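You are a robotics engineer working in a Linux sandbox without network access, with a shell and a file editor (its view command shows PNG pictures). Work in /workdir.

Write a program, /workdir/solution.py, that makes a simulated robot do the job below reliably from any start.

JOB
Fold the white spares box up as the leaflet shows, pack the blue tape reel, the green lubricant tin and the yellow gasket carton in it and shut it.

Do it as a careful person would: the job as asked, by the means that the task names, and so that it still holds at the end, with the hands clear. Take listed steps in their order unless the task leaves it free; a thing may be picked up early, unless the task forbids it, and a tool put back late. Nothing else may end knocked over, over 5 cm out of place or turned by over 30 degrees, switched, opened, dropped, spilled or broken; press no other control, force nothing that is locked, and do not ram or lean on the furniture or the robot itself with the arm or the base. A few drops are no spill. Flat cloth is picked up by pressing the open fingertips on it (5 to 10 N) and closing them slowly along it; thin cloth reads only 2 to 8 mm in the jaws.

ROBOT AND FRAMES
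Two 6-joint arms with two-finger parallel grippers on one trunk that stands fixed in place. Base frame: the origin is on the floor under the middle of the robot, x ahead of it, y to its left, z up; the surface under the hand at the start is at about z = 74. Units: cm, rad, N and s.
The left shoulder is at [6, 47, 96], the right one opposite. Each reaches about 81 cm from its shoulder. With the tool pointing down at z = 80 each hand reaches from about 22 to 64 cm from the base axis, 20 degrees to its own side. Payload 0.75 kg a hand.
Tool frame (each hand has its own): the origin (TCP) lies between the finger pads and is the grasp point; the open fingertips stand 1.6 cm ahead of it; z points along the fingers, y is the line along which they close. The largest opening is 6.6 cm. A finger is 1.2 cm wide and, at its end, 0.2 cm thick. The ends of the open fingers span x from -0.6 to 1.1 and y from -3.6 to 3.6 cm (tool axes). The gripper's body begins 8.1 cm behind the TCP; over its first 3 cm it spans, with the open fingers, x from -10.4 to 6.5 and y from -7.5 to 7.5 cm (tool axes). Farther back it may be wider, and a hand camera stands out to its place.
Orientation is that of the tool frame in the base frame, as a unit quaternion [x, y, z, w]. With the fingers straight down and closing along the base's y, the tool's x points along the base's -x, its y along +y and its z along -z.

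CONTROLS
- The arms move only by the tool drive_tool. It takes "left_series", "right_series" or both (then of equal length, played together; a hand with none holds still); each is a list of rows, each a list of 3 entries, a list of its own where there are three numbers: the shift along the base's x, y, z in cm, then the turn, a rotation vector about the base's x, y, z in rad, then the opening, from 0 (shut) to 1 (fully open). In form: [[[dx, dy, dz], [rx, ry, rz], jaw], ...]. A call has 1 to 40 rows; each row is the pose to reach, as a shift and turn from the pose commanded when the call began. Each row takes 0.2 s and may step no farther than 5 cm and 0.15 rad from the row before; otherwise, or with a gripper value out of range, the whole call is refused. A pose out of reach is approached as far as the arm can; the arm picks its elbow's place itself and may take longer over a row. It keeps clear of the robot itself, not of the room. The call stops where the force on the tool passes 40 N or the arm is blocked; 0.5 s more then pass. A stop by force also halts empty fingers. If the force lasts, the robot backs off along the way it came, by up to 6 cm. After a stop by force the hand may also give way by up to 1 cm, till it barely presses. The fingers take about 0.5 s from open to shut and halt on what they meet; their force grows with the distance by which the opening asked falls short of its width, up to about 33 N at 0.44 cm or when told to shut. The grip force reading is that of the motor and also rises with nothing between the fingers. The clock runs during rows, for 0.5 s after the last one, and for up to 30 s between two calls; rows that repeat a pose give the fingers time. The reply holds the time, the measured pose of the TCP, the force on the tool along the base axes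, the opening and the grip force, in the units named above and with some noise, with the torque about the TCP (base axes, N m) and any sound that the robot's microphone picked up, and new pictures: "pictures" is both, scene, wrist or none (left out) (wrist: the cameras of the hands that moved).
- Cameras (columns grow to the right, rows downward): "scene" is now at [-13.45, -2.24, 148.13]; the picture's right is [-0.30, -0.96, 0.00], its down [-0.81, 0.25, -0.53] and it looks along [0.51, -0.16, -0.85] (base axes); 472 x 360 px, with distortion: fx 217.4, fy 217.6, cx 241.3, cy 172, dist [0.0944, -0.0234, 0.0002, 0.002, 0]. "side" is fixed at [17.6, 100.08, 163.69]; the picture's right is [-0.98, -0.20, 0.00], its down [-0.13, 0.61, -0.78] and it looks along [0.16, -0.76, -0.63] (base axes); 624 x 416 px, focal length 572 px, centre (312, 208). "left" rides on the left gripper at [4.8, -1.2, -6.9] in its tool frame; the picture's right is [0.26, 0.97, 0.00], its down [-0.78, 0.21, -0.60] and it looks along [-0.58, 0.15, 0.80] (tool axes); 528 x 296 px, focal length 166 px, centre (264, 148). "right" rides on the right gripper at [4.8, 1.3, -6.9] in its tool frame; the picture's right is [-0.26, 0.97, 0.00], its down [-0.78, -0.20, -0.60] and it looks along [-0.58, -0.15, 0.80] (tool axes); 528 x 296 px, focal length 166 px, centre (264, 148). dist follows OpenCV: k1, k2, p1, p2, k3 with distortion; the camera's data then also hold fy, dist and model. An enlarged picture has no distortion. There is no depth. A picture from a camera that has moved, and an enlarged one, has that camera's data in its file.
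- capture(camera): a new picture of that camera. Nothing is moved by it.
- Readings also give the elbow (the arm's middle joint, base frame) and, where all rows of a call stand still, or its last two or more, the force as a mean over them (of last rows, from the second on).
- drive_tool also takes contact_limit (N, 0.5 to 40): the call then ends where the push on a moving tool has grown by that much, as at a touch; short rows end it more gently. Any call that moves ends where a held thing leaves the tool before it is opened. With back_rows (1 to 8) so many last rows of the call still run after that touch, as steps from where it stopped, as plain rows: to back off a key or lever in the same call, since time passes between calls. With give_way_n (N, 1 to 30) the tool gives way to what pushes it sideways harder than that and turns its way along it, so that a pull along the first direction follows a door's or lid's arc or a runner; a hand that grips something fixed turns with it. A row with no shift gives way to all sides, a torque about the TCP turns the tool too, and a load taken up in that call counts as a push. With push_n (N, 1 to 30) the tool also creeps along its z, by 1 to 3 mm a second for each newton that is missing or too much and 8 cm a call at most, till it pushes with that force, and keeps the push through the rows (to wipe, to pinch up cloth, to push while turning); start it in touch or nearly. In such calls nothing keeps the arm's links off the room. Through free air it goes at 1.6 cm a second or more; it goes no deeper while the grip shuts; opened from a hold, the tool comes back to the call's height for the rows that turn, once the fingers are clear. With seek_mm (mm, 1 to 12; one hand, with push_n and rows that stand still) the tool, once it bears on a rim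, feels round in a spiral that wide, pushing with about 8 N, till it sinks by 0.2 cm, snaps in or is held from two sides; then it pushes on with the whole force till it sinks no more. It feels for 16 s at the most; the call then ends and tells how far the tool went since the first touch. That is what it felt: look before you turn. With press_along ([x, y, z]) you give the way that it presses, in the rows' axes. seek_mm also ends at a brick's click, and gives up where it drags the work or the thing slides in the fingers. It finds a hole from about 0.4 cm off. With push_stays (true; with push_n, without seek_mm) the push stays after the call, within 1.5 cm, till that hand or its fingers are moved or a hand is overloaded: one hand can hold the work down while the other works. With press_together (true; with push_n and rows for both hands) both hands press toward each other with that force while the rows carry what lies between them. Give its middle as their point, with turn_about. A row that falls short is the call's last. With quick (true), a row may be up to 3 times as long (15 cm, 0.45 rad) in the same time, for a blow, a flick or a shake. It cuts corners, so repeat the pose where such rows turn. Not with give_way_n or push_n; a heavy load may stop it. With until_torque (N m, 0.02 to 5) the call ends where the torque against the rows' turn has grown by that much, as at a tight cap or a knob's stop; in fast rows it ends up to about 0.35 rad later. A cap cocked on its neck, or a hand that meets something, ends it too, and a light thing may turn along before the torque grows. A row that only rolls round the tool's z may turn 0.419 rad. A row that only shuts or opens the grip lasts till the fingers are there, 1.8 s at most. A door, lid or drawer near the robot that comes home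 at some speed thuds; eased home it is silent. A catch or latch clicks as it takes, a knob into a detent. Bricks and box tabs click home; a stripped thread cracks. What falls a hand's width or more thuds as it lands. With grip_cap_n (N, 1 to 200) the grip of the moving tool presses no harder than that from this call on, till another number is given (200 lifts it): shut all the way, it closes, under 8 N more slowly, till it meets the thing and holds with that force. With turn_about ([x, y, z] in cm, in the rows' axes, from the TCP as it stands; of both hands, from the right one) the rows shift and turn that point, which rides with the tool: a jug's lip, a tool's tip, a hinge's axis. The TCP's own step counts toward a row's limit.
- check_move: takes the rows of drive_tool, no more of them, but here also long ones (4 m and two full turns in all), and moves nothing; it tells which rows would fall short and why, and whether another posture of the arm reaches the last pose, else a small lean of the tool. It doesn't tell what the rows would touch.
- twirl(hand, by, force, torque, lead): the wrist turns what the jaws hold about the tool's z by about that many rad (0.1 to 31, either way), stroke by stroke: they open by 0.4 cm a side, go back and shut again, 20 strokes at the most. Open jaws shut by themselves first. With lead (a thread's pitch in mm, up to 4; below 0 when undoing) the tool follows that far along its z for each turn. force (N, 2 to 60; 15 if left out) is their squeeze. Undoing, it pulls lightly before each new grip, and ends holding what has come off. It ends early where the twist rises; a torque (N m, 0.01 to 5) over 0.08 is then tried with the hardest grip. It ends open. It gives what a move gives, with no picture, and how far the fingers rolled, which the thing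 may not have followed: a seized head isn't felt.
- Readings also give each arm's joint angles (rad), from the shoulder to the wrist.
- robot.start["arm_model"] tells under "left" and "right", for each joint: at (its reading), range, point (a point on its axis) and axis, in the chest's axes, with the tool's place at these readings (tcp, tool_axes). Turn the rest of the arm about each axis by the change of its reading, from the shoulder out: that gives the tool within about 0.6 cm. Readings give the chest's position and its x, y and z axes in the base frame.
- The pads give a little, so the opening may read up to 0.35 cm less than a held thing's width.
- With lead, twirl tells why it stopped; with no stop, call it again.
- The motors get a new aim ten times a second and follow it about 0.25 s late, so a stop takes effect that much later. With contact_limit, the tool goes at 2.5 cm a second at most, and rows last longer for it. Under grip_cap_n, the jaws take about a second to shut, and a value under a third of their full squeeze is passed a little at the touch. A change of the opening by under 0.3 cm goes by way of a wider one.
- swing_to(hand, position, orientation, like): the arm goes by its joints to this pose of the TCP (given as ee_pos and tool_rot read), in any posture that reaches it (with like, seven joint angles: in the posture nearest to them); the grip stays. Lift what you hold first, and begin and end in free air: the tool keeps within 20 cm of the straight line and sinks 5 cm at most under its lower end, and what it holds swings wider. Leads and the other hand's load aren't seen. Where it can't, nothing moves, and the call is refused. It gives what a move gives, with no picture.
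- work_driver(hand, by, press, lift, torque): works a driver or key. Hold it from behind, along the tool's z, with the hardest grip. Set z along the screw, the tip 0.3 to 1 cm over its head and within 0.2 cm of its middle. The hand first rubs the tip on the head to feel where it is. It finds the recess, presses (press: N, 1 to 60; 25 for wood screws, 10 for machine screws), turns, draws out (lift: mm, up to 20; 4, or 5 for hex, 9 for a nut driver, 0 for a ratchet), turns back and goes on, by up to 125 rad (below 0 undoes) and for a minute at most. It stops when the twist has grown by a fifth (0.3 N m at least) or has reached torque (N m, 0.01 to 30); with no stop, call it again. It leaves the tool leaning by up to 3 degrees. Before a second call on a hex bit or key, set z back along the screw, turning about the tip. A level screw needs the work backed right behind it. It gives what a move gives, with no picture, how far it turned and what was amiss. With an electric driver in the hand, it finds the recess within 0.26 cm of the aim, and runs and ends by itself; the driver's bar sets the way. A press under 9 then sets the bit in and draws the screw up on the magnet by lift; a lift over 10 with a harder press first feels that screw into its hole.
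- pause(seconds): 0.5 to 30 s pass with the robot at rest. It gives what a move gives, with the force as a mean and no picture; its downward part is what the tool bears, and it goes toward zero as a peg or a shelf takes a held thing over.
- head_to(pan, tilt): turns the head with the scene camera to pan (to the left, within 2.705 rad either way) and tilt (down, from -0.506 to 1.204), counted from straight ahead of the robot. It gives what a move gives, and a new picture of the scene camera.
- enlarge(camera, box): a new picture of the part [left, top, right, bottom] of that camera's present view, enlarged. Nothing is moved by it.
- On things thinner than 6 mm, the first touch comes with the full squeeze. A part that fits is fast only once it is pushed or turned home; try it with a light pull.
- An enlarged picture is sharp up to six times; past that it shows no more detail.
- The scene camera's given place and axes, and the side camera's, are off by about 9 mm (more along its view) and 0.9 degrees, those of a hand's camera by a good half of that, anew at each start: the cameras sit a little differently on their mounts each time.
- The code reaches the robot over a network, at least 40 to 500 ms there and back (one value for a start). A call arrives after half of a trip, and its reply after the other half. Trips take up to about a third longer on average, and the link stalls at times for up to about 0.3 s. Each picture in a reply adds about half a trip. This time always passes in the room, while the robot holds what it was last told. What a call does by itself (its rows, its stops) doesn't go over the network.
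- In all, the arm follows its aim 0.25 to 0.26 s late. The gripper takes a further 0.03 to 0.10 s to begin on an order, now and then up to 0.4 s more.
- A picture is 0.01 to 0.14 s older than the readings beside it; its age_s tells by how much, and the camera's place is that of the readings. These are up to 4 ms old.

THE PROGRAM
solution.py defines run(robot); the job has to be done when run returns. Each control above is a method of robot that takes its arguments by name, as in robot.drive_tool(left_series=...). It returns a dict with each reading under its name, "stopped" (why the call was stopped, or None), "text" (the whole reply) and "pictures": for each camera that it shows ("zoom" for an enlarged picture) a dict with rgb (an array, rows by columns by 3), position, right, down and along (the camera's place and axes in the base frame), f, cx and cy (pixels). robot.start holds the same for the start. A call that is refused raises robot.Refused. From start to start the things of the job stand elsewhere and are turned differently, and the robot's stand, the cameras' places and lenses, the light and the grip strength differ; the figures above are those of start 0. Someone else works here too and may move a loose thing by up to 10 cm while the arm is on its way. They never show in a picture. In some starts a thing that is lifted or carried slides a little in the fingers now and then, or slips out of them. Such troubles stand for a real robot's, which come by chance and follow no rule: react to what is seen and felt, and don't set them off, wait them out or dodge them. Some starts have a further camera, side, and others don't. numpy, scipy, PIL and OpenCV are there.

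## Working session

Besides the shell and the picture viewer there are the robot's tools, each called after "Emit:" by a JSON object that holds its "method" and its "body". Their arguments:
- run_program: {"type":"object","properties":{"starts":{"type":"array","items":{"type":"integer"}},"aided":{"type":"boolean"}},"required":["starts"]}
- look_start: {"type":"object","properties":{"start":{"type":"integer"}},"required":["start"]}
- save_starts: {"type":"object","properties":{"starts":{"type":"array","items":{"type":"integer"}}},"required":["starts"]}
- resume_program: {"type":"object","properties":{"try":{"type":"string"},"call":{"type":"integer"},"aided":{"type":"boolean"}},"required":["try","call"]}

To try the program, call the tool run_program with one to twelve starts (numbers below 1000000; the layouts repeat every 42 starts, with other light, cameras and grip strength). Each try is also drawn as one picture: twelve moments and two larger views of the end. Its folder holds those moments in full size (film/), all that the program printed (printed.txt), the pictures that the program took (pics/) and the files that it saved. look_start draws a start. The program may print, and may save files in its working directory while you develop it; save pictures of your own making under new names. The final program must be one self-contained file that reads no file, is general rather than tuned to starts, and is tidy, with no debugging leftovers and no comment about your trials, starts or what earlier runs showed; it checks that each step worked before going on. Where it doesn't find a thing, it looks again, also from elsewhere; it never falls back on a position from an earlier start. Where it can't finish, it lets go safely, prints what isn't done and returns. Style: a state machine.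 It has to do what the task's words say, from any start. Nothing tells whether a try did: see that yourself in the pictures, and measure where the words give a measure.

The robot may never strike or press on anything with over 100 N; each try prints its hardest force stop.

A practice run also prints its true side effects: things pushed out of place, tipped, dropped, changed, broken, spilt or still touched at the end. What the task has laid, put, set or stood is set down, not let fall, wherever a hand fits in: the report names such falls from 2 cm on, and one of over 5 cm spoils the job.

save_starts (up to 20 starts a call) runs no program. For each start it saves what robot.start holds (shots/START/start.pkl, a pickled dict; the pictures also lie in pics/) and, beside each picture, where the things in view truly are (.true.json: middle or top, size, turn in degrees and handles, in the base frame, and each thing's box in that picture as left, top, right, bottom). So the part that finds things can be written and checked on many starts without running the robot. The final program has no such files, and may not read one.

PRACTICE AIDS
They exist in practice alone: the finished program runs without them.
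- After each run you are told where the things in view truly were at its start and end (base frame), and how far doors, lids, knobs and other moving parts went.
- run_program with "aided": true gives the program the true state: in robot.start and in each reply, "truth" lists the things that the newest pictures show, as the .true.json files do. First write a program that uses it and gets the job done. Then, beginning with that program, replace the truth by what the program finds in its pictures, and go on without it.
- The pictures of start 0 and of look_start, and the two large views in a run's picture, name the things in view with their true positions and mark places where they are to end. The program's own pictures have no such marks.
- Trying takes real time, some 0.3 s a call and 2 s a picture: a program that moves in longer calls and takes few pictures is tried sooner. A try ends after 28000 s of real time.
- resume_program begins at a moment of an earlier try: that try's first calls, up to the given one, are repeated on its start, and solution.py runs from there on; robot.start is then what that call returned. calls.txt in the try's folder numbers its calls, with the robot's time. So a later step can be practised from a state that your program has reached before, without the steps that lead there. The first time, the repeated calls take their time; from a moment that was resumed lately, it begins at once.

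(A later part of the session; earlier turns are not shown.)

```bash
cd /workdir; cat src/steps.py
```

```text
# ---------------------------------------------------------------- the folds
PIN_FORCE, PINCH_FORCE, HOLD_FORCE = 24.0, 14.0, 20.0
CREASE_STIFFNESS = 0.035        # N cm for each degree of spring and each cm of crease


def spring(angle, rest=0.0):
    """By how many degrees a crease springs back from this angle."""
    return float(np.clip(angle - rest, 0, 7.6 + 0.39 * angle))


class Flap:
    """A panel to fold: the middle of its crease, the way out from there, its length and width, and its parent's normal."""

    def __init__(self, name, crease, out, length, width, up=UP):
        self.name, self.out, self.length, self.width, self.up = name, out, length, width, up
        self.crease, self.along = np.array([*crease, CARD / 2][:3]), np.cross(up, out)

    def normal(self, angle):
        """The way in which its outer face is pushed to fold it."""
        return self.up * np.cos(np.radians(angle)) - self.out * np.sin(np.radians(angle))

    def face(self, angle, radius, offset=0.0, off=0.0):
        """A point of its outer face, or `off` that face."""
        return self.crease + offset * self.along + radius * self.normal(angle - 90) - (CARD / 2 + off) * self.normal(angle)

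    def angle_at(self, point, off=0.0):
        """The angle at which the point lies so far off its outer face."""
        x, y = (point - self.crease) @ self.out, (point - self.crease) @ self.up
        return (np.degrees(np.arctan2(y, x) + np.arcsin(min((CARD / 2 + off) / np.hypot(x, y), 1))) + 90) % 360 - 90

    def push(self, angle, rest, radius):
        return self.normal(angle) * spring(angle, rest) * CREASE_STIFFNESS * self.width / radius


SIDES = [Flap('sideL', (-9.15, 0), -U, 4.37, 11.1), Flap('sideR', (9.15, 0), U, 4.37, 11.1)]
WINGS = [Flap('wingL', (-8.7, 16.7), -U, 3.55, 9.5), Flap('wingR', (8.7, 16.7), U, 3.55, 9.5)]
FRONT = Flap('inner', (0, -10.86), -V, 4.06, 17.6)
TUCK = Flap('flap', (0, 21.0), V, 3.45, 16.4)


def on_front(wall, top, inner, radius):
    """A point of the inner panel's outer face, with the front's three creases at these angles."""
    return folded({'front': wall, 'top': top, 'inner': inner}, 'inner', 0, -10.88 - radius, 0)


def pressing(slope, force):
    return force * FRONT.normal(slope)


class Job(Bench):
    def approach(self, arm, pose, width, back, near=0.9):
        """Brings the hand from afar to a pose, by way of the one `back`."""
        self.travel(arm, arm.posture(*self.pose(*back)), width)
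        self.go(arm, (pose[0] + near * unit(back[0] - pose[0]), pose[1]), step=2)
        self.rig.settle(arm)
        self.go(arm, pose)

    def lift(self, flap, offsets=(0, 2, -2)):
        """Bends a flap that lies flat up a little: one finger pins the card, the other grips the flap's edge and rises."""
        tilt, top = -3.5, 38
        options = []
        for offset in offsets:
            pin = flap.crease + offset * flap.along - (OPENING - flap.length - 0.5) * flap.out + CARD / 2 * UP
            for arm, side, sway in product((self.left, self.right), (1, -1), (0, 7, -7)):
                first, last = (finger_at(pin, straddle(flap.out, t, side, sway), -side, w) for t, w in ((tilt, OPENING), (top, 5)))
                options.append((0.1 * abs(offset) + 0.2 * abs(sway), arm, [raised(first, 6), first, last], (pin, side, sway)))
        cost, arm, poses, (pin, side, sway), _ = self.only(self.rank(options, self.box.outline()), 'lift the ' + flap.name)
        print('   lift', flap.name, arm.hand, round(cost, 1), pin, side, sway)

        def pivot(moves, asked, **options):
            return self.trace(arm, [finger_at(pin, straddle(flap.out, t, side, sway), -side, w) for t, w in moves], asked, **options)

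        self.park(self.other(arm))
        self.approach(arm, poses[1], OPENING, poses[0])
        self.bear(arm, -PIN_FORCE * UP)
        for _ in range(4):
            drop = (self.tip(arm, -side) - self.tip(arm, side))[2]
            if 0.26 < drop < 0.36:
                break
            tilt += np.clip((drop - 0.31) * 14, -2.5, 2.5)
            pivot([(tilt, OPENING)], OPENING)
        self.rig.grip(arm, 0, grip_cap_n=PINCH_FORCE)
        pin[:2] = self.tip(arm, -side)[:2]
        arm.pushing = -side
        for tilt, less in ((8, 0), (22, 2), (top, 6)):
            arm.push = self.box.R @ ((less - PIN_FORCE) * UP - (2 - less / 2) * flap.out)
            pivot([(tilt, arm.width - 0.05)], 0, step=0.6)
            if arm.width < flap.length - 0.6:
                break
        self.rig.anchor(arm)
        pin[:2] = self.tip(arm, -side)[:2]
        pivot([(tilt, w) for w in np.linspace(arm.width, OPENING, 4)[1:]], np.linspace(arm.width, OPENING, 4)[1:], pushes=-4 * UP)
        self.leave(arm)

    def only(self, ranked, what):
        if not ranked:
            raise Failed(f'no hand can reach to {what}')
        return ranked[0]

    def pair(self, options, width, holds_of, card, what):
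        """The best way to work with one hand while the other one holds the card down on one of the places."""
        holds, solved, best = {}, {}, (TOO_DEAR,)
        for cost, arm, poses, choice, path in self.rank(options, card, 6):
            other, order = self.other(arm), list(poses)
            if other not in holds:
                holds[other] = holds_of(other, card)
            for number, (hold_cost, hold, opening, finger) in enumerate(holds[other]):
                if cost + hold_cost > best[0]:
                    break
                least = 2.0 - 0.5 * np.log(best[0] - cost - hold_cost)
                tight = next((i for i, pose in enumerate(order) if hand_gap(pose, width, hold[1], opening) < least), None)
                if tight is not None:
                    order.insert(0, order.pop(tight))
                    continue
                if (other, number) not in solved:
                    solved[other, number] = self.arm_cost(other, hold)
                more, postures = solved[other, number]
                if cost + hold_cost + more < best[0]:
                    gap = min(self.arm_gap(arm, q, width, postures[1], opening) for q in path)
                    total = cost + hold_cost + more + np.exp((2.0 - gap) / 0.5)
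                    if total < best[0]:
                        best = (total, arm, poses, choice, (hold, opening, finger), cost, hold_cost + more, gap)
        if len(best) == 1:
            raise Failed(f'the two hands cannot reach to {what}')
        print('   pair', what, best[1].hand, np.round([best[0], *best[5:]], 1), np.round(best[3], 2), 'hold', best[4][0][1][0], best[4][0][1][1][:, 2], best[4][1])
        return best[1:5]

    def holds_on(self, places):
        return lambda arm, card: self.holds(arm, places, card)

    def holds(self, arm, places, card):
        """The ways to set both fingertips down side by side around one of the places: (cost, poses, opening)."""
        options, standing = [], card[card[:, 2] > self.box.origin[2] + 0.9]
        for cost, place in places:
            reach = self.box.R.T @ unit((self.box.world(place) - arm.points[0]) * [1, 1, 0])
            for slant, swing, side in product((10, 22, 32, 42), np.linspace(-1.2, 1.2, 7), (1, -1)):
                toward = turn(UP * swing) @ reach
                pose = (place + 0.15 * UP, axes(lean(slant, toward), side * toward))
                for width in (5.0, 3.0, 1.0):
                    if block_gap(standing, self.pose(*pose), finger_blocks(width)) > 0.6:
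                        options.append((cost + (slant / 45) ** 2 + 0.4 * (5 - width) + self.hand_cost([pose], card),
                                        [back_off(raised(pose, 3), 4), pose], width, 0))
                        break
        return sorted(options, key=lambda o: o[0])

    def hold(self, arm, poses, width, finger, against):
        """Presses the card onto the table, and a little against the way in which it will be pushed."""
        self.approach(arm, poses[1], width, poses[0])
        self.bear(arm, -HOLD_FORCE * UP - against, finger)

    def sweep(self, arm, flap, end, R, radius, offset=0.0, finger=0, width=OPENING, stride=16):
        """Pushes a panel round its crease, each stride from where the fingertip has got to; returns the angle reached."""
        def off(angle):
            return 0.0 if finger else 0.55 * abs(flap.normal(angle) @ R[:, 0]) + 0.2 * abs(flap.normal(angle) @ R[:, 1])

        rest, arm.pushing = self.box.angles[flap.name], finger
        angle = flap.angle_at(self.tip(arm, finger))
        for _ in range(20):
            angle = flap.angle_at(self.tip(arm, finger), off(angle))
            print(f'[{angle:.0f} r{np.linalg.norm(np.cross(self.tip(arm, finger) - flap.crease, flap.along)):.1f}]', end='')
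            if angle > end - 3:
                break
            aim = min(angle + stride, end + 2)
            self.rig.anchor(arm)
            if self.trace(arm, [finger_at(flap.face(aim, radius, offset, off(aim)), R, finger, width)], width, flap.push(aim, rest, radius)):
                break
        self.rig.take(self.robot.pause(seconds=6)); self.log(arm); self.peek()
        self.rig.anchor(arm)
        back = [finger_at(flap.face(a, radius, offset, off(a)), R, finger, width) for a in np.linspace(angle, 0.5 * angle, 5)[1:]]
        self.trace(arm, back, pushes=np.outer([0.5, 0.2, 0, 0], flap.push(angle, rest, radius)), step=1.5)
        return angle

    def fold(self, flap, angle, places, width=OPENING, offsets=(0, 2, -2)):
        """Scoops a lifted flap up with one finger and pushes it over to this angle."""
        start, slant, radius = self.box.angles[flap.name], 45, flap.length - 1.1

        def stroke(offset, side, swing):
            R = straddle(flap.out, -slant, side, 0, swing)
            points = [flap.face(a, flap.length, offset) + 1.1 * R[:, 2] for a in np.linspace(min(start, 90 - slant), 90 - slant, 4)]
            points[0][2] = max(points[0][2], 0.3)
            entry = np.r_[(flap.face(min(start, 90 - slant), flap.length, offset) + flap.out)[:2], points[0][2]]
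            return ([finger_at(p, R, side) for p in [entry + 5 * UP, entry] + points]
                    + [finger_at(flap.face(a, radius, offset), R, side, width) for a in (90, angle)])

        options = [(0.1 * abs(offset) + (swing / 20) ** 2, arm, [stroke(offset, side, swing)[i] for i in (0, 1, 5, 6, 7)], (offset, side, swing))
                   for offset, arm, side, swing in product(offsets, (self.left, self.right), (1, -1), (0, 15, -15, 30, -30))]
        card = np.vstack([self.box.outline(**{flap.name: a}) for a in (start, 90, angle)])
        arm, _, (offset, side, swing), hold = self.pair(options, width, self.holds_on(places), card, 'fold the ' + flap.name)
        other, poses = self.other(arm), stroke(offset, side, swing)
        self.park(arm)
        self.hold(other, *hold, -3 * flap.out)
        self.approach(arm, poses[1], OPENING, poses[0])
        arm.pushing = side
        self.trace(arm, poses[2:6], pushes=np.array([flap.push(a, start, radius) for a in np.linspace(start, 90 - slant, 4)]))
        self.sweep(arm, flap, angle, poses[0][1], radius, offset, side, width)
        self.leave(arm)
        self.leave(other)

    def fold_ear(self, name, angle):
        """Grips an ear of a standing side from above and twists it round its crease."""
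        su, sv = (1 if name[-1] == 'R' else -1), (1 if name[-2] == 'B' else -1)
        side, start = PANELS[name][0], self.box.angles[name]

        def grasp(wall, ear, finger, tilt):
            F, t = panel_frames({side: wall, name: ear})[name]
            z = F @ [-su * np.cos(tilt), np.sin(tilt), 0]
            return F @ [su * 11.5, sv * (9.45 - 0.25 * sv), CARD / 2] + t, np.c_[np.cross(finger * F[:, 2], z), finger * F[:, 2], z]

        def stroke(wall, finger, tilt, count):
            first = grasp(self.box.angles[side], start, finger, tilt)
            return [back_off(first, 5), first] + [grasp(wall, a, finger, tilt) for a in np.linspace(start, angle, count + 1)[1:]]

        options = [(4 * tilt ** 2 + abs(wall - 88) / 8, arm, stroke(wall, finger, tilt, 4), (wall, finger, tilt))
                   for arm, wall, finger, tilt in product((self.left, self.right), (76, 82, 88), (1, -1), (0, 0.25, -0.25))]
        places = [(0.03 * (6 + su * u), np.array([u, v, CARD])) for u in (-su * 5, -su * 2.5, 0) for v in (-3, 0, 3)]
        arm, _, choice, hold = self.pair(options, 2.5, self.holds_on(places), self.box.outline(), 'fold the ' + name)
        other, poses = self.other(arm), stroke(*choice, 12)
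        self.park(arm)
        self.hold(other, *hold, 0 * U)
        self.approach(arm, poses[1], 2.5, poses[0], near=3)
        self.rig.grip(arm, 0, grip_cap_n=200)
        for part in (poses[2:6], poses[6:10], poses[10:]):
            self.rig.anchor(arm)
            self.trace(arm, part)
        self.rig.take(self.robot.pause(seconds=4)); self.peek()
        self.rig.anchor(arm)
        self.trace(arm, poses[-2:7:-1] + [grasp(self.box.angles[side], angle / 2, *choice[1:])], step=1.5)
        self.rig.grip(arm, 2.0)
        self.leave(arm)
        self.leave(other)

    def stroke(self, out, stops, holds, offsets, what, keys):
        """Leads one hand through stops in the plane across a crease, while the other one holds the card."""
        def pose(stop, offset, side, sway):
            finger, place, slant, width, _ = stop
            return finger_at(place + offset * np.cross(UP, out), straddle(out, -slant, side, sway), finger * side, width)

        options = [(0.1 * abs(offset) + (sway / 15) ** 2, arm, [pose(stops[i], offset, side, sway) for i in (0, 1, *keys)], (offset, side, sway))
                   for offset, arm, side, sway in product(offsets, (self.left, self.right), (1, -1), (0, 8, -8, 16, -16))]
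        arm, poses, choice, hold = self.pair(options, stops[keys[-1]][3], holds, self.box.outline(), what)
        other, side = self.other(arm), choice[1]
        self.park(arm)
        self.hold(other, *hold, -3 * out)
        was = self.tip(other, hold[2])
        self.approach(arm, poses[1], stops[1][3], poses[0])
        self.rig.grip(arm, stops[1][3], grip_cap_n=200)
        for stop in stops[2:]:
            self.box.origin[:2] += (self.box.R @ (self.tip(other, hold[2]) - was))[:2]
            self.rig.anchor(arm)
            arm.pushing = stop[0] * side
            self.trace(arm, [pose(stop, *choice)], stop[3], stop[4])
            print(np.array(stop[1][1:]).round(1), self.tip(arm, -side)[1:].round(1), self.tip(arm, side)[1:].round(1), (self.box.R.T @ arm.force).round(), end=''); self.peek((0, -6, 3), 12)
        return arm, lambda stop: pose(stop, *choice)

    def crease_front(self):
        """Scoops the front wall up against a finger of the holding hand and bends its inner panel over."""
        def holds(arm, card):
            options = []
            for u, tilt, side, sway in product((0, 1.2, -1.2), (30, 36, 42), (1, -1), (0, 10, -10, 20, -20)):
                pose = finger_at(np.array([u, -5.25, CARD + 0.1]), straddle(-V, tilt, side, sway), -side, 2.8)
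                options.append((0.1 * abs(tilt - 36) + (sway / 15) ** 2 + self.hand_cost([pose], card), [back_off(raised(pose, 3), 4), pose], 2.8, -side))
            return sorted(options, key=lambda o: o[0])

        edge = folded(self.box.angles, 'inner', 0, -14.92, 0)
        low = edge * [1, 1, 0] + max(0.45, edge[2] - 1.2) * UP
        stops = [(1, place, 45, OPENING, 0 * V) for place in (low - V + 6 * UP, low - V, low + 0.9 * V)]
        stops += [(1, on_front(wall, top, 20, radius), 45, width, pressing(wall + top + 20, force))
                  for wall, top, radius, width, force in ((5, 5, 2.7, OPENING, 1), (20, 10, 1.8, OPENING, 2), (42, 12, 1.0, 4.8, 3), (45, 30, 1.1, 4.8, 6),
                                                          (45, 50, 1.3, 4.8, 6), (45, 68, 1.6, 4.8, 5))]
        stops += [(1, on_front(30, 25, 15, 2.7), 45, OPENING, 0 * V)]
        arm, _ = self.stroke(-V, stops, holds, (4, -4, 5.5, -5.5), 'crease the front wall', (5, 8))
        self.leave(arm)
        self.leave(self.other(arm))

    def roll(self):
        """Pushes the front wall up, rolls its inner panel over the ears and pinches the tabs home."""
        def on_wall(angle, radius):
            return folded({'front': angle}, 'front', 0, -5.91 - radius, 0)

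        wall = self.box.angles['front']
        edge = folded(self.box.angles, 'inner', 0, -14.92, 0)
        low = on_wall(wall, 3.4) * [1, 1, 0] + max(0.4, on_wall(wall, 3.4)[2] - 0.5) * UP
        entry = low - 3 * V
        stops = [(1, place, 45, OPENING, 0 * V) for place in (entry + 6 * UP - 3 * V, entry, low)]
        stops += [(1, on_wall(angle, 3.3), 45, OPENING, pressing(angle, 2)) for angle in (max(wall, 35), 60, 84)]
        stops += [(1, on_wall(45, 3.0), 45, OPENING, 0 * V), (1, np.array([0, -17.5, 2.0]), 45, OPENING, 0 * V)]
        top, inner = self.box.angles['top'], self.box.angles['inner']
        first = on_front(46, top, inner, 2.6)
        stops += [(-1, first - 2 * V, 50, 4.2, 0 * V), (-1, first, 50, 4.2, V)]
        stops += [(-1, on_front(*angles, 2.6), 50, 4.2, pressing(sum(angles), 3)) for angles in ((58, 38, 20), (70, 48, 28))]
        for angles, radius, height, down in (((80, 40, 55), 2.6, 2.6, 3), ((84, 30, 87), 2.8, 2.2, 5), ((85, 25, 112), 3.1, 1.8, 7)):
            place = on_front(*angles, radius)
            span = place - on_wall(angles[0], height)
            stops.append((-1, place, max(10, np.degrees(np.arctan2(span[2], span[1]))), np.linalg.norm(span), np.array([0, 0.5, -down])))
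        places = [(0.6 * v, np.array([u, v, CARD])) for u in (-1.5, 0, 1.5) for v in (1, 2.2, 3.4)]
        arm, pose = self.stroke(-V, stops, self.holds_on(places), (3.5, 4.5), 'roll the front wall', (5, 14, 12))
        self.rig.anchor(arm)
        self.rig.follow(arm, [arm.goal], push=np.zeros(3))
        self.leave(self.other(arm), 10)
        for v, slant, width, ask in ((-3.7, 8, 2.4, 2.4), (-4.4, 0, 1.7, 1.7), (-5.1, 0, 0.95, 0)):
            self.rig.anchor(arm)
            self.trace(arm, [pose((-1, np.array([0, v, 1.9]), slant, width, None))], ask, -2 * UP, hold=1); self.log(arm); self.peek((0, -6, 3), 12)
        self.box.origin += self.box.R @ V * (self.tip(arm)[1] + 5.6)
        self.box.angles.update(front=90, top=60, inner=120, sideL=88, sideR=88, earFL=90, earFR=90)
        return arm

    def seat(self, arm):
        """With the double wall pinched, turns the box to make room for the other hand, which presses the tabs into their slots."""
        other, pinch, was = self.other(arm), (self.tip(arm), self.box.R.T @ arm.R), self.box
        pinch_q, end = arm.q, -np.sign(pinch[0][0])
        presses = []
        for u, slant, swing, side in product((7.5, 6), (15, 25, 35), (90, 70, 50), (1, -1)):
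            z = lean(slant, turn(UP * np.radians(-end * swing)) @ -V)
            press = (np.array([end * u, -5.25, 5.2]), axes(z, side * np.cross(z, UP)))
            presses.append((np.exp((2.0 - hand_gap(press, 0.0, pinch, 1.0)) / 0.5) + 3 * np.cos(np.radians(swing)), other, [raised(press, 4), press], None))
        best = (TOO_DEAR,)
        for yaw, x, y in product((0, -20, -40, -60), (34, 37, 40), (0, 4, 8)):
            self.box = Box([x, y, was.origin[2]], np.radians(yaw), was.angles)
            cost = self.arm_cost(arm, [pinch, pinch])[0] + self.hand_cost([pinch], np.zeros((1, 3))) + abs(yaw) / 30 + 0.1 * np.linalg.norm(self.box.origin - was.origin)
            if cost < best[0]:
                for more, _, poses, _, _ in self.rank(presses, self.box.outline()):
                    best = min(best, (cost + more, self.box, poses), key=lambda b: b[0])
        self.box = was
        cost, box, poses = self.only([best] * (len(best) > 1), 'press the front wall home')
        print('   seat', round(cost, 1), box.origin, np.degrees(box.yaw), poses[1])
        self.box = box
        self.rig.anchor(arm)
        self.rig.move(arm, (arm.tip + 0.4 * UP, None), self.pose(*raised(pinch, 0.4)), self.pose(*pinch), step=1.5, push=np.zeros(3))
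        self.rig.settle(arm, 0.2, 2)
        self.box.R = turn(UP * rotvec(arm.R @ (self.box.R @ pinch[1]).T)[2]) @ self.box.R
        self.box.origin[:2] += (arm.tip - self.box.world(pinch[0]))[:2]
        self.approach(other, poses[1], 0, poses[0], near=0.5)
        return other

    def wall_grasps(self):
        """The ways to grip a standing side from above: (cost, pose, the pose in which the side stands as it does now)."""
        for (name, su), v, finger, tilt in product((('sideL', -1), ('sideR', 1)), (2.5, 0, -2), (1, -1), (0, 0.3, -0.3, 0.55, -0.55)):
            if self.box.angles[name] > 55:
                F, t = panel_frames(self.box.angles)[name]
                z = F @ [-su * np.cos(tilt), np.sin(tilt), 0]
                yield (0.15 * abs(v - 2.5) + 2 * tilt ** 2,
                       (F @ [su * 11.2, v, CARD / 2] + t, np.c_[np.cross(finger * F[:, 2], z), finger * F[:, 2], z]))

    def carry(self, place, yaw):
        """Takes the box by a wall and slides it toward this place and turn, as far as one grip allows."""
        way = self.box.R.T @ np.r_[place - self.box.origin[:2], 0]
        spin = (yaw - self.box.yaw + np.pi) % (2 * np.pi) - np.pi

        def moved(pose, part, height=0.5):
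            S = turn(UP * spin * part)
            return S @ pose[0] + way * part + height * UP, S @ pose[1]

        options = [(cost + 12 * (1 - part), arm, [back_off(pose, 5), pose, moved(pose, part / 2), moved(pose, part)], part)
                   for (cost, pose), arm, part in product(self.wall_grasps(), (self.left, self.right), (1, 0.75, 0.5))]
        cost, arm, poses, part, _ = self.only(self.rank(options, np.zeros((1, 3))), 'carry the box')
        print('   carry', arm.hand, round(cost, 1), part, poses[1][0], poses[1][1][:, 2])
        self.park(self.other(arm))
        self.approach(arm, poses[1], 2.5, poses[0], near=3)
        self.rig.grip(arm, 0, grip_cap_n=200)
        tip, R = arm.tip, arm.R
        self.go(arm, *[moved(poses[1], p) for p in np.linspace(0, part, 7)], moved(poses[1], part, 0), step=1.5)
        self.rig.settle(arm, 0.2, 2); self.log(arm)
        S = turn(UP * rotvec(arm.R @ R.T)[2])
        self.box.origin[:2] = (arm.tip + S @ (self.box.origin - tip))[:2]
        self.box.R = S @ self.box.R
        self.rig.grip(arm, 2.5)
        self.leave(arm)

    def drag(self, to):
        """Slides the blank, pressing on its base, so that its middle comes to this place."""
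        way = self.box.R.T @ np.r_[to - self.box.origin[:2], 0]
        options = []
        for arm, u, slant, roll in product((self.left, self.right), (0, 4, -4), (0, 12, 24), np.radians(np.arange(0, 360, 45))):
            place = np.array([u, 3, CARD + 0.1])
            reach = self.box.R.T @ unit((self.box.world(place) - arm.points[0]) * [1, 1, 0])
            pose = (place, axes(lean(slant, reach), turn(UP * roll) @ reach))
            options.append((0.3 * abs(u) + (slant / 20) ** 2, arm, [raised(pose, 6), pose, (place + way, pose[1])], None))
        _, arm, poses, _, _ = self.only(self.rank(options, self.box.outline()), 'slide the blank')
        self.park(self.other(arm))
        self.approach(arm, poses[1], 0, poses[0])
        self.rig.bear(arm, -12 * UP); self.log(arm)
        way = self.box.R @ way
        goal = arm.tip + way
        for _ in range(20):
            left = (goal - arm.tip) * [1, 1, 0]
            if left @ unit(way) < 0.8:
                break
            self.rig.move(arm, (arm.tip + left * min(1, 4 / np.linalg.norm(left)), None), step=0.8, push=3 * unit(way) - 12 * UP)
        self.leave(arm)
```

```bash
cd /workdir; cat src/head.py src/arm.py src/work.py
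```

```text
"""Folds the white spares box, packs three things in it and shuts it. Units: cm, degrees for creases, else rad."""
from functools import cache
from itertools import product

import cv2
import numpy as np
from scipy.spatial.transform import Rotation as Rot

TABLE = 74.0
HANDS = ('left', 'right')
TIP = np.array([0.3, 0.0, 1.6])      # the middle of the fingertips, from the TCP in tool axes
OPENING = 6.6


class Failed(Exception):
    """A step that could not be done."""


def turn(rotvec):
    return cv2.Rodrigues(np.array(rotvec, float))[0]


def rotvec(R):
    return Rot.from_matrix(R).as_rotvec()


def unit(v):
    v = np.array(v, float)
    return v / np.linalg.norm(v)


def axes(z, x):
    """The tool's axes with the fingers along z and the hand camera's side toward x."""
    z = unit(z)
    x = unit(np.array(x, float) - z * np.dot(x, z))
    return np.c_[x, np.cross(z, x), z]


def lean(degrees, toward):
    """The direction that leans so far from straight down toward a level direction."""
    t = np.radians(degrees)
    return np.r_[unit(toward[:2]) * np.sin(t), -np.cos(t)]




# ---------------------------------------------------------------- arms
JOINTS = [0, 1, 3, 4, 5, 6]
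STIFFNESS = np.array([43, 265, 227, 10.4, 37, 10.4]) * 100      # of the joints, N cm / rad
FRICTION = np.array([4, 10, 6, 3, 2.4, 5.5]) / 1000             # how far a moving joint trails its command, rad
WEIGHT, WEIGHT_BACK = 9.3, 20.6                                 # the hand sags under this load, so far behind its tips


class Arm:
    """One arm: its kinematics, what was last commanded, and how its readings differ from the truth."""

    def __init__(self, start, hand):
        model = start['arm_model'][hand]
        chest, origin = np.array(start['chest axes']).T, np.array(start['chest position'])
        self.hand = hand
        self.home = np.array(model['at'])[JOINTS]
        self.limits = np.array(model['range'])[JOINTS] + [0.04, -0.04]
        self.points = np.array(model['point'])[JOINTS] @ chest.T + origin
        self.axes = np.array([unit(chest @ a) for a in np.array(model['axis'])[JOINTS]])
        self.R0 = Rot.from_matrix(chest @ np.array(model['tool_axes']).T).as_matrix()
        self.p0 = chest @ model['tcp'] + origin + self.R0 @ TIP
        self.offsets = np.zeros(6)      # true joint angles less their readings
        self.mount = np.zeros(6)        # true hand camera less its given place, in tool axes
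        self.read(start)
        self.jaw = min(1.0, self.width / OPENING)
        self.restart()

    def read(self, reply):
        self.q = np.array(reply[self.hand + '_joint angles'])[JOINTS] + self.offsets
        self.width = reply[self.hand + '_gripper_width']
        self.force = np.array(reply.get(self.hand + '_mean force', reply[self.hand + '_wrist_force']))
        self.tip, self.R = self.forward(self.q)[:2]

    def restart(self):
        """Begins anew from the measured pose, in which the hand is taken to bear on nothing."""
        self.goal = self.q.copy()
        self.trail = np.zeros(6)
        self.push, self.pushing = np.zeros(3), 0
        self.sent = self.command(self.q)

    def torques(self, q, force, at):
        return self.jacobian(q).T @ np.r_[force, np.cross(self.forward(q)[1] @ at, force)]

    def command(self, q, width=0.0):
        """The joint angles to command, so that the hand is at the true posture q and the finger `pushing` pushes."""
        load = self.torques(q, self.push, [0, self.pushing * width / 2, 0]) + self.torques(q, [0, 0, WEIGHT], [0, 0, -WEIGHT_BACK])
        return q - self.offsets + self.trail * FRICTION + load / STIFFNESS

    def advance(self, q):
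        self.trail = np.clip(self.trail + (q - self.goal) / 0.002, -1, 1)
        self.goal = q.copy()

    def forward(self, q):
        """Fingertip place, tool axes, and the joints' places and axes."""
        R, t, points, dirs = np.eye(3), np.zeros(3), [], []
        for point, axis, angle in zip(self.points, self.axes, q - self.home):
            points.append(R @ point + t)
            dirs.append(R @ axis)
            step = turn(axis * angle)
            t, R = t + R @ (point - step @ point), R @ step
        return R @ self.p0 + t, R @ self.R0, np.array(points), np.array(dirs)

    def jacobian(self, q):
        tip, _, points, dirs = self.forward(q)
        return np.r_[np.cross(dirs, tip - points).T, dirs.T]

    def solve(self, tip, R, seed):
        """Joint angles near the seed for this pose, or None."""
        q = np.array(seed, float)
        for _ in range(50):
            p, S, points, dirs = self.forward(q)
            error = np.r_[tip - p, 20 * rotvec(R @ S.T)]
            if np.linalg.norm(error) < 0.02:
                return q
            J = np.r_[np.cross(dirs, p - points).T, 20 * dirs.T]
            step = np.linalg.solve(J.T @ J + 0.5 * np.eye(6), J.T @ error)
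            q = np.clip(q + step * min(1, 0.4 / np.abs(step).max()), *self.limits.T)
        return None

    def posture(self, tip, R):
        """Joint angles for this pose with the elbow up and the forearm rolled least, or None."""
        wrist = tip - R[:, 2] * np.linalg.norm(self.p0 - self.points[4]) - self.points[1]
        if np.linalg.norm(wrist) > 60.0:
            return None
        was = self.points[4] - self.points[1]
        seed = np.array([0, 0.6, 1.3, 0, 1.0, 0])
        seed[0] = self.home[0] + self.axes[0, 2] * (np.arctan2(wrist[1], wrist[0]) - np.arctan2(was[1], was[0]))
        S, dirs = self.forward(seed)[1::2]
        x = S.T @ R[:, 0]
        seed[5] = np.clip(np.arctan2(x[1], x[0]) * np.sign(dirs[5] @ S[:, 2]), -2.9, 2.9)
        return self.solve(tip, R, seed)

    def finger(self, side):
        """The tip of the finger on the tool's +y (1) or -y (-1) side."""
        return self.tip + side * self.width / 2 * self.R[:, 1]

    def view(self, pic, q=None, slack=(0.12, 0.005), offsets=None):
        """The hand camera's picture, placed where the camera truly is."""
        q = self.q if q is None else q
        tip, R = self.forward(q)[:2]
        read_tip, read_R = self.forward(q - self.offsets)[:2]
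        view = View(pic, slack, tip)
        mount = turn(self.mount[3:])
        view.R = R @ mount @ read_R.T @ view.R
        view.eye = tip + R @ (self.mount[:3] + mount @ read_R.T @ (view.eye - read_tip))
        return view


class Rig:
    """Both arms. Moves are given as true joint angles."""

    def __init__(self, robot):
        self.robot = robot
        self.arms = {hand: Arm(robot.start, hand) for hand in HANDS}
        self.reply = robot.start

    def take(self, reply):
        self.reply = reply
        for arm in self.arms.values():
            arm.read(reply)
        return reply

    def play(self, series, **options):
        """Plays {arm: [(joint angles to command, jaw), ...]}; returns why it was stopped, or None."""
        count = max(len(rows) for rows in series.values())
        for first in range(0, count, 40):
            for arm, rows in series.items():
                rows = (rows + rows[-1:] * count)[first:min(first + 40, count)]
                tip0, R0 = arm.forward(arm.sent)[:2]
                out = []
                for q, jaw in rows:
                    tip, R = arm.forward(q)[:2]
                    shift = tip - tip0 - (R - R0) @ TIP
                    out.append([shift.tolist(), rotvec(R @ R0.T).tolist(), float(np.clip(jaw, 0, 1))])
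                options[arm.hand + '_series'] = out
                arm.sent, arm.jaw = rows[-1][0].copy(), rows[-1][1]
            stopped = self.take(self.robot.drive_tool(**options))['stopped']
            if stopped:
                for arm in self.arms.values():
                    if arm in series or 'force' in stopped:
                        arm.restart()
                return stopped
        return None

    def rows(self, arm, path, widths, pushes, step, hold=0):
        """Rows (joint angles to command, jaw) through true postures, none much longer than `step`."""
        def split(q0, q1, size):
            (p0, R0), (p1, R1) = arm.forward(q0)[:2], arm.forward(q1)[:2]
            n = int(np.ceil(max(np.linalg.norm(p1 - p0) / size, np.linalg.norm(rotvec(R1 @ R0.T)) / min(0.11, 0.06 * size),
                                np.abs(q1 - q0).max() / min(0.1, 0.06 * size), 1)))
            return [q0 + (q1 - q0) * i / n for i in range(1, n + 1)]

        rows = [(arm.sent, arm.jaw)]
        for waypoint, width, arm.push in zip(path, np.broadcast_to(widths, len(path)), np.broadcast_to(pushes, (len(path), 3))):
            commands, was = [rows[-1][0]], rows[-1][1] * OPENING
            for q in split(arm.goal, waypoint, step):
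                arm.advance(q)
                commands += split(commands[-1], arm.command(q, width or arm.width), step + 0.5)
            stages = max(1, int(abs(width - was) / 0.5))      # the jaw is quicker than the arm, so it follows in stages
            shares = np.floor(np.linspace(0, stages, len(commands))[1:]) / stages
            rows += [(c, (was + share * (width - was)) / OPENING) for c, share in zip(commands[1:], shares)]
        return rows[1:] + rows[-1:] * hold

    def line(self, arm, poses, seed=None):
        """True joint angles along straight lines through these (tip, R); R may be None to keep it."""
        q = arm.goal if seed is None else seed
        out = []
        for tip, R in poses:
            p0, R0 = arm.forward(q)[:2]
            R = R0 if R is None else R
            spin = rotvec(R @ R0.T)
            n = int(np.ceil(max(np.linalg.norm(tip - p0) / 2.0, np.linalg.norm(spin) / 0.1, 1)))
            for i in range(1, n + 1):
                q = arm.solve(p0 + (tip - p0) * i / n, turn(spin * i / n) @ R0, q)
                if q is None:
                    raise Failed(f'the {arm.hand} hand cannot reach {np.round(tip, 1)}')
                out.append(q)
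        return out

    def follow(self, arm, path, step=1.0, width=None, push=None, hold=0, **options):
        """Goes through true joint angles; the opening to ask and the push are one for all or one for each."""
        rows = self.rows(arm, path, arm.jaw * OPENING if width is None else width, arm.push if push is None else push, step, hold)
        return self.play({arm: rows}, **options)

    def move(self, arm, *poses, **options):
        return self.follow(arm, self.line(arm, poses), **options)

    def shift(self, arm, by, **options):
        return self.move(arm, (arm.forward(arm.goal)[0] + by, None), **options)

    def anchor(self, arm):
        """Takes the measured posture for the goal of the command that stands."""
        arm.goal = arm.q.copy()
        arm.sent = arm.command(arm.q, arm.width)

    def settle(self, arm, within=0.12, tries=3):
        """Leads the command on till the fingertips are at their goal."""
        goal = arm.goal
        tip, R = arm.forward(goal)[:2]
        for _ in range(tries):
            if max(np.linalg.norm(tip - arm.tip), 8 * np.linalg.norm(rotvec(R @ arm.R.T))) < within:
                return True
            self.anchor(arm)
            self.follow(arm, [goal])
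        return False

    def grip(self, arm, width, hold=1, **options):
        return self.follow(arm, [arm.goal], width=width, hold=hold, **options)

    def bear(self, arm, force, finger=0, **options):
        """Lets the fingertips, or the one on this side, push with this force where they are."""
        arm.trail = np.clip(arm.trail + arm.torques(arm.goal, force - arm.push, np.zeros(3)) / STIFFNESS / FRICTION, -1, 1)
        arm.push, arm.pushing = np.array(force, float), finger
        return self.follow(arm, [arm.goal], **options)


# ---------------------------------------------------------------- working at the box
UP, U, V = np.eye(3)[[2, 0, 1]]
DOWN = axes(-UP, -U)
TOO_DEAR = 25.0


def straddle(out, tilt, side, sway=0, swing=0):
    """Tool axes with the finger on this side of the tool toward `out`, and higher than the other by the tilt.

    The hand sways about the line of the tips and swings about the upright (degrees)."""
    t, s, w = np.radians([tilt, sway, swing])
    y = out * np.cos(t) + UP * np.sin(t)
    z = turn(y * s) @ (out * np.sin(t) - UP * np.cos(t))
    return turn(UP * w) @ np.c_[np.cross(side * y, z), side * y, z]


def finger_at(point, R, finger, width=OPENING):
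    """The pose in which the fingertip on this side is at the point."""
    return point - finger * width / 2 * R[:, 1], R


def back_off(pose, by):
    return pose[0] - by * pose[1][:, 2], pose[1]


def raised(pose, by):
    return pose[0] + by * UP, pose[1]


class Bench:
    """The robot together with what it knows of the box. Places are in the box frame unless named otherwise."""

    def __init__(self, robot):
        self.robot = robot
        self.rig = Rig(robot)
        self.left, self.right = (self.rig.arms[h] for h in HANDS)
        self.box = self.cal = self.scene = None

    def rest(self, arm):
        return arm.posture(np.array([30, 42 if arm is self.left else -42, 102.0]), DOWN)

    def park(self, *arms):
        for arm in arms or (self.left, self.right):
            if np.abs(arm.goal - self.rest(arm)).max() > 0.15:
                self.travel(arm, self.rest(arm), OPENING)

    def enlarge(self, points, margin=10):
        px = self.scene.project(points)
        size = np.array(self.scene.rgb.shape[1::-1])
        low, high = np.clip(px.min(0) - margin, 0, size - 20), np.clip(px.max(0) + margin, 20, size)
        return self.robot.enlarge(camera='scene', box=[int(v) for v in (*low, *high)])['pictures']['zoom']

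    def calibrate(self):
        rig = self.rig
        self.park()
        self.scene = View(rig.take(self.robot.head_to(pan=0.25, tilt=0.95))['pictures']['scene'])
        self.box, score = find_blank(self.scene)
        outline = np.c_[SAMPLES[:, 1:3], np.zeros(len(SAMPLES))]
        self.cal = cal = Calibration(rig, self.box, self.enlarge(self.box.world(outline)))
        cal.refine([0])
        for arm in rig.arms.values():
            mounts = []
            for q in cal.postures(arm, 5):
                rig.follow(arm, [q], step=3.5, hold=1, pictures='wrist')
                cal.add(arm, rig.reply['pictures'][arm.hand])
                if len(mounts) < 2:
                    pic = self.robot.enlarge(camera=arm.hand, box=[164, 60, 364, 172])['pictures']['zoom']
                    mount, share = camera_on_fingers(arm, pic)
                    if share > 0.85:
                        mounts.append(mount)
                        cal.fingers[arm.hand] = np.mean(mounts, 0)
                cal.refine([len(cal.shots) - 1])
            self.park(arm)
        print(cal.refine())

    # -- poses in the box frame
    def pose(self, tip, R=None):
        return self.box.world(tip), None if R is None else self.box.R @ R

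    def tip(self, arm, finger=0):
        return self.box.local(arm.finger(finger))

    def other(self, arm):
        return self.right if arm is self.left else self.left

    def hand_cost(self, poses, card):
        """What it costs to have the hand's body in these poses, near the table, the stand or the card's points."""
        gaps = [min(clearance(*pose), block_gap(card, pose)) for pose in (self.pose(*pose) for pose in poses)]
        return np.exp((1.0 - min(gaps)) / 0.35)

    def arm_cost(self, arm, poses):
        """How badly the arm would do with these poses, and its postures in them."""
        path = [arm.posture(*self.pose(*poses[0]))]
        for pose in poses[1:]:
            path.append(None if path[-1] is None else arm.solve(*self.pose(*pose), path[-1]))
        if path[-1] is None:
            return np.inf, None
        q = np.array(path)
        margins = np.abs(arm.limits - q[..., None]).min(2) / [0.05, 0.06, 0.1, 0.2, 0.1, 0.3]
        costs = (3 * np.exp(-margins).sum(1) + np.exp((0.65 - q[:, 2]) / 0.15) + np.exp((0.3 - np.abs(q[:, 4])) / 0.1)
                 + (q[:, 3] / 2) ** 2)
        return costs.max() + 0.5 * np.abs(np.diff(q[:, 3])).sum(), q

    def rank(self, options, card, count=1):
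        """The cheapest of the options (cost, arm, poses, choice), each as (cost, arm, poses, choice, postures)."""
        options = sorted(((cost + self.hand_cost(poses, card), *rest, poses, choice) for cost, *rest, poses, choice in options),
                         key=lambda o: o[0])
        best = []
        for cost, arm, poses, choice in options:
            if cost > (best[-1][0] if len(best) == count else TOO_DEAR):
                break
            more, path = self.arm_cost(arm, poses)
            if cost + more < TOO_DEAR:
                best = sorted(best + [(cost + more, arm, poses, choice, path)], key=lambda o: o[0])[:count]
        return best

    def arm_gap(self, arm, q, width, other_q, other_width):
        """How far two arms in these postures stay apart."""
        a, b = arm.forward(q), self.other(arm).forward(other_q)
        forearms = [np.linspace(m[2][2], m[2][4], 9) for m in (a, b)]
        return min(hand_gap(a[:2], width, b[:2], other_width), block_gap(forearms[0], b[:2]) - 4, block_gap(forearms[1], a[:2]) - 4,
                   np.linalg.norm(forearms[0][:, None] - forearms[1], axis=2).min() - 8)

    def room(self, arm, q, width, card):
        """How far the arm in this posture stays from everything."""
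        other, pose = self.other(arm), arm.forward(q)[:2]
        return min(clearance(*pose), block_gap(card, pose, np.vstack([BLOCKS, finger_blocks(width)])), pose[0][2] - TABLE - 2.5,
                   self.arm_gap(arm, q, width, other.q, other.width))

    def travel(self, arm, q, width=None):
        """Goes by the joints to a posture in free air, by way of higher ones if need be."""
        width = arm.jaw * OPENING if width is None else width
        card = self.box.outline() if self.box else np.zeros((1, 3))
        wide = max(width, arm.width)

        def lifted(posture, by):
            return posture - by * np.array([0, 0.02, 0, 0, 0, 0])

        ways = [[q]] + [[lifted(arm.goal, by), lifted(q, by), q] for by in (5, 10, 18)]
        ways += [[lifted(arm.goal, by), self.rest(arm), lifted(q, by), q] for by in (0, 10)]
        needed = min(1.5, self.room(arm, q, wide, card) - 0.3, self.room(arm, arm.goal, wide, card) - 0.3)
        best = (-np.inf, None)
        for way in ways:
            stops = [arm.goal] + way
            room = min(self.room(arm, p, wide, card) for a, b in zip(stops, stops[1:])
                       for p in np.linspace(a, b, int(np.abs(b - a).max() / 0.1) + 2))
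            best = max(best, (room, way), key=lambda b: b[0])
            if room >= needed:
                break
        if len(best[1]) > 1: print('   travel via', len(best[1]), round(best[0], 1), round(needed, 1))
        stopped = self.rig.follow(arm, best[1], step=3.5, width=width, push=np.zeros(3), hold=1)
        self.rig.anchor(arm)
        if stopped:
            raise Failed(f'the {arm.hand} hand met something on its way')

    def go(self, arm, *poses, **options):
        return self.rig.move(arm, *[self.pose(*pose) for pose in poses], **options)

    def trace(self, arm, poses, widths=None, pushes=None, **options):
        """Goes through poses that lie close together, each with its opening and push."""
        path = [arm.goal]
        for pose in poses:
            path.append(self.rig.line(arm, [self.pose(*pose)], path[-1])[-1])
        return self.rig.follow(arm, path[1:], width=widths, push=None if pushes is None else pushes @ self.box.R.T, **options)

    def bear(self, arm, force, finger=0, **options):
        return self.rig.bear(arm, self.box.R @ np.array(force, float), finger, **options)

    def leave(self, arm, by=6.0):
        """Draws the hand back along its fingers and up."""
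        self.rig.anchor(arm)
        self.rig.move(arm, (arm.tip + 0.5 * UP - 0.5 * arm.R[:, 2], None), (arm.tip + by * (0.6 * UP - 0.7 * arm.R[:, 2]), None),
                      step=2, push=np.zeros(3))
```

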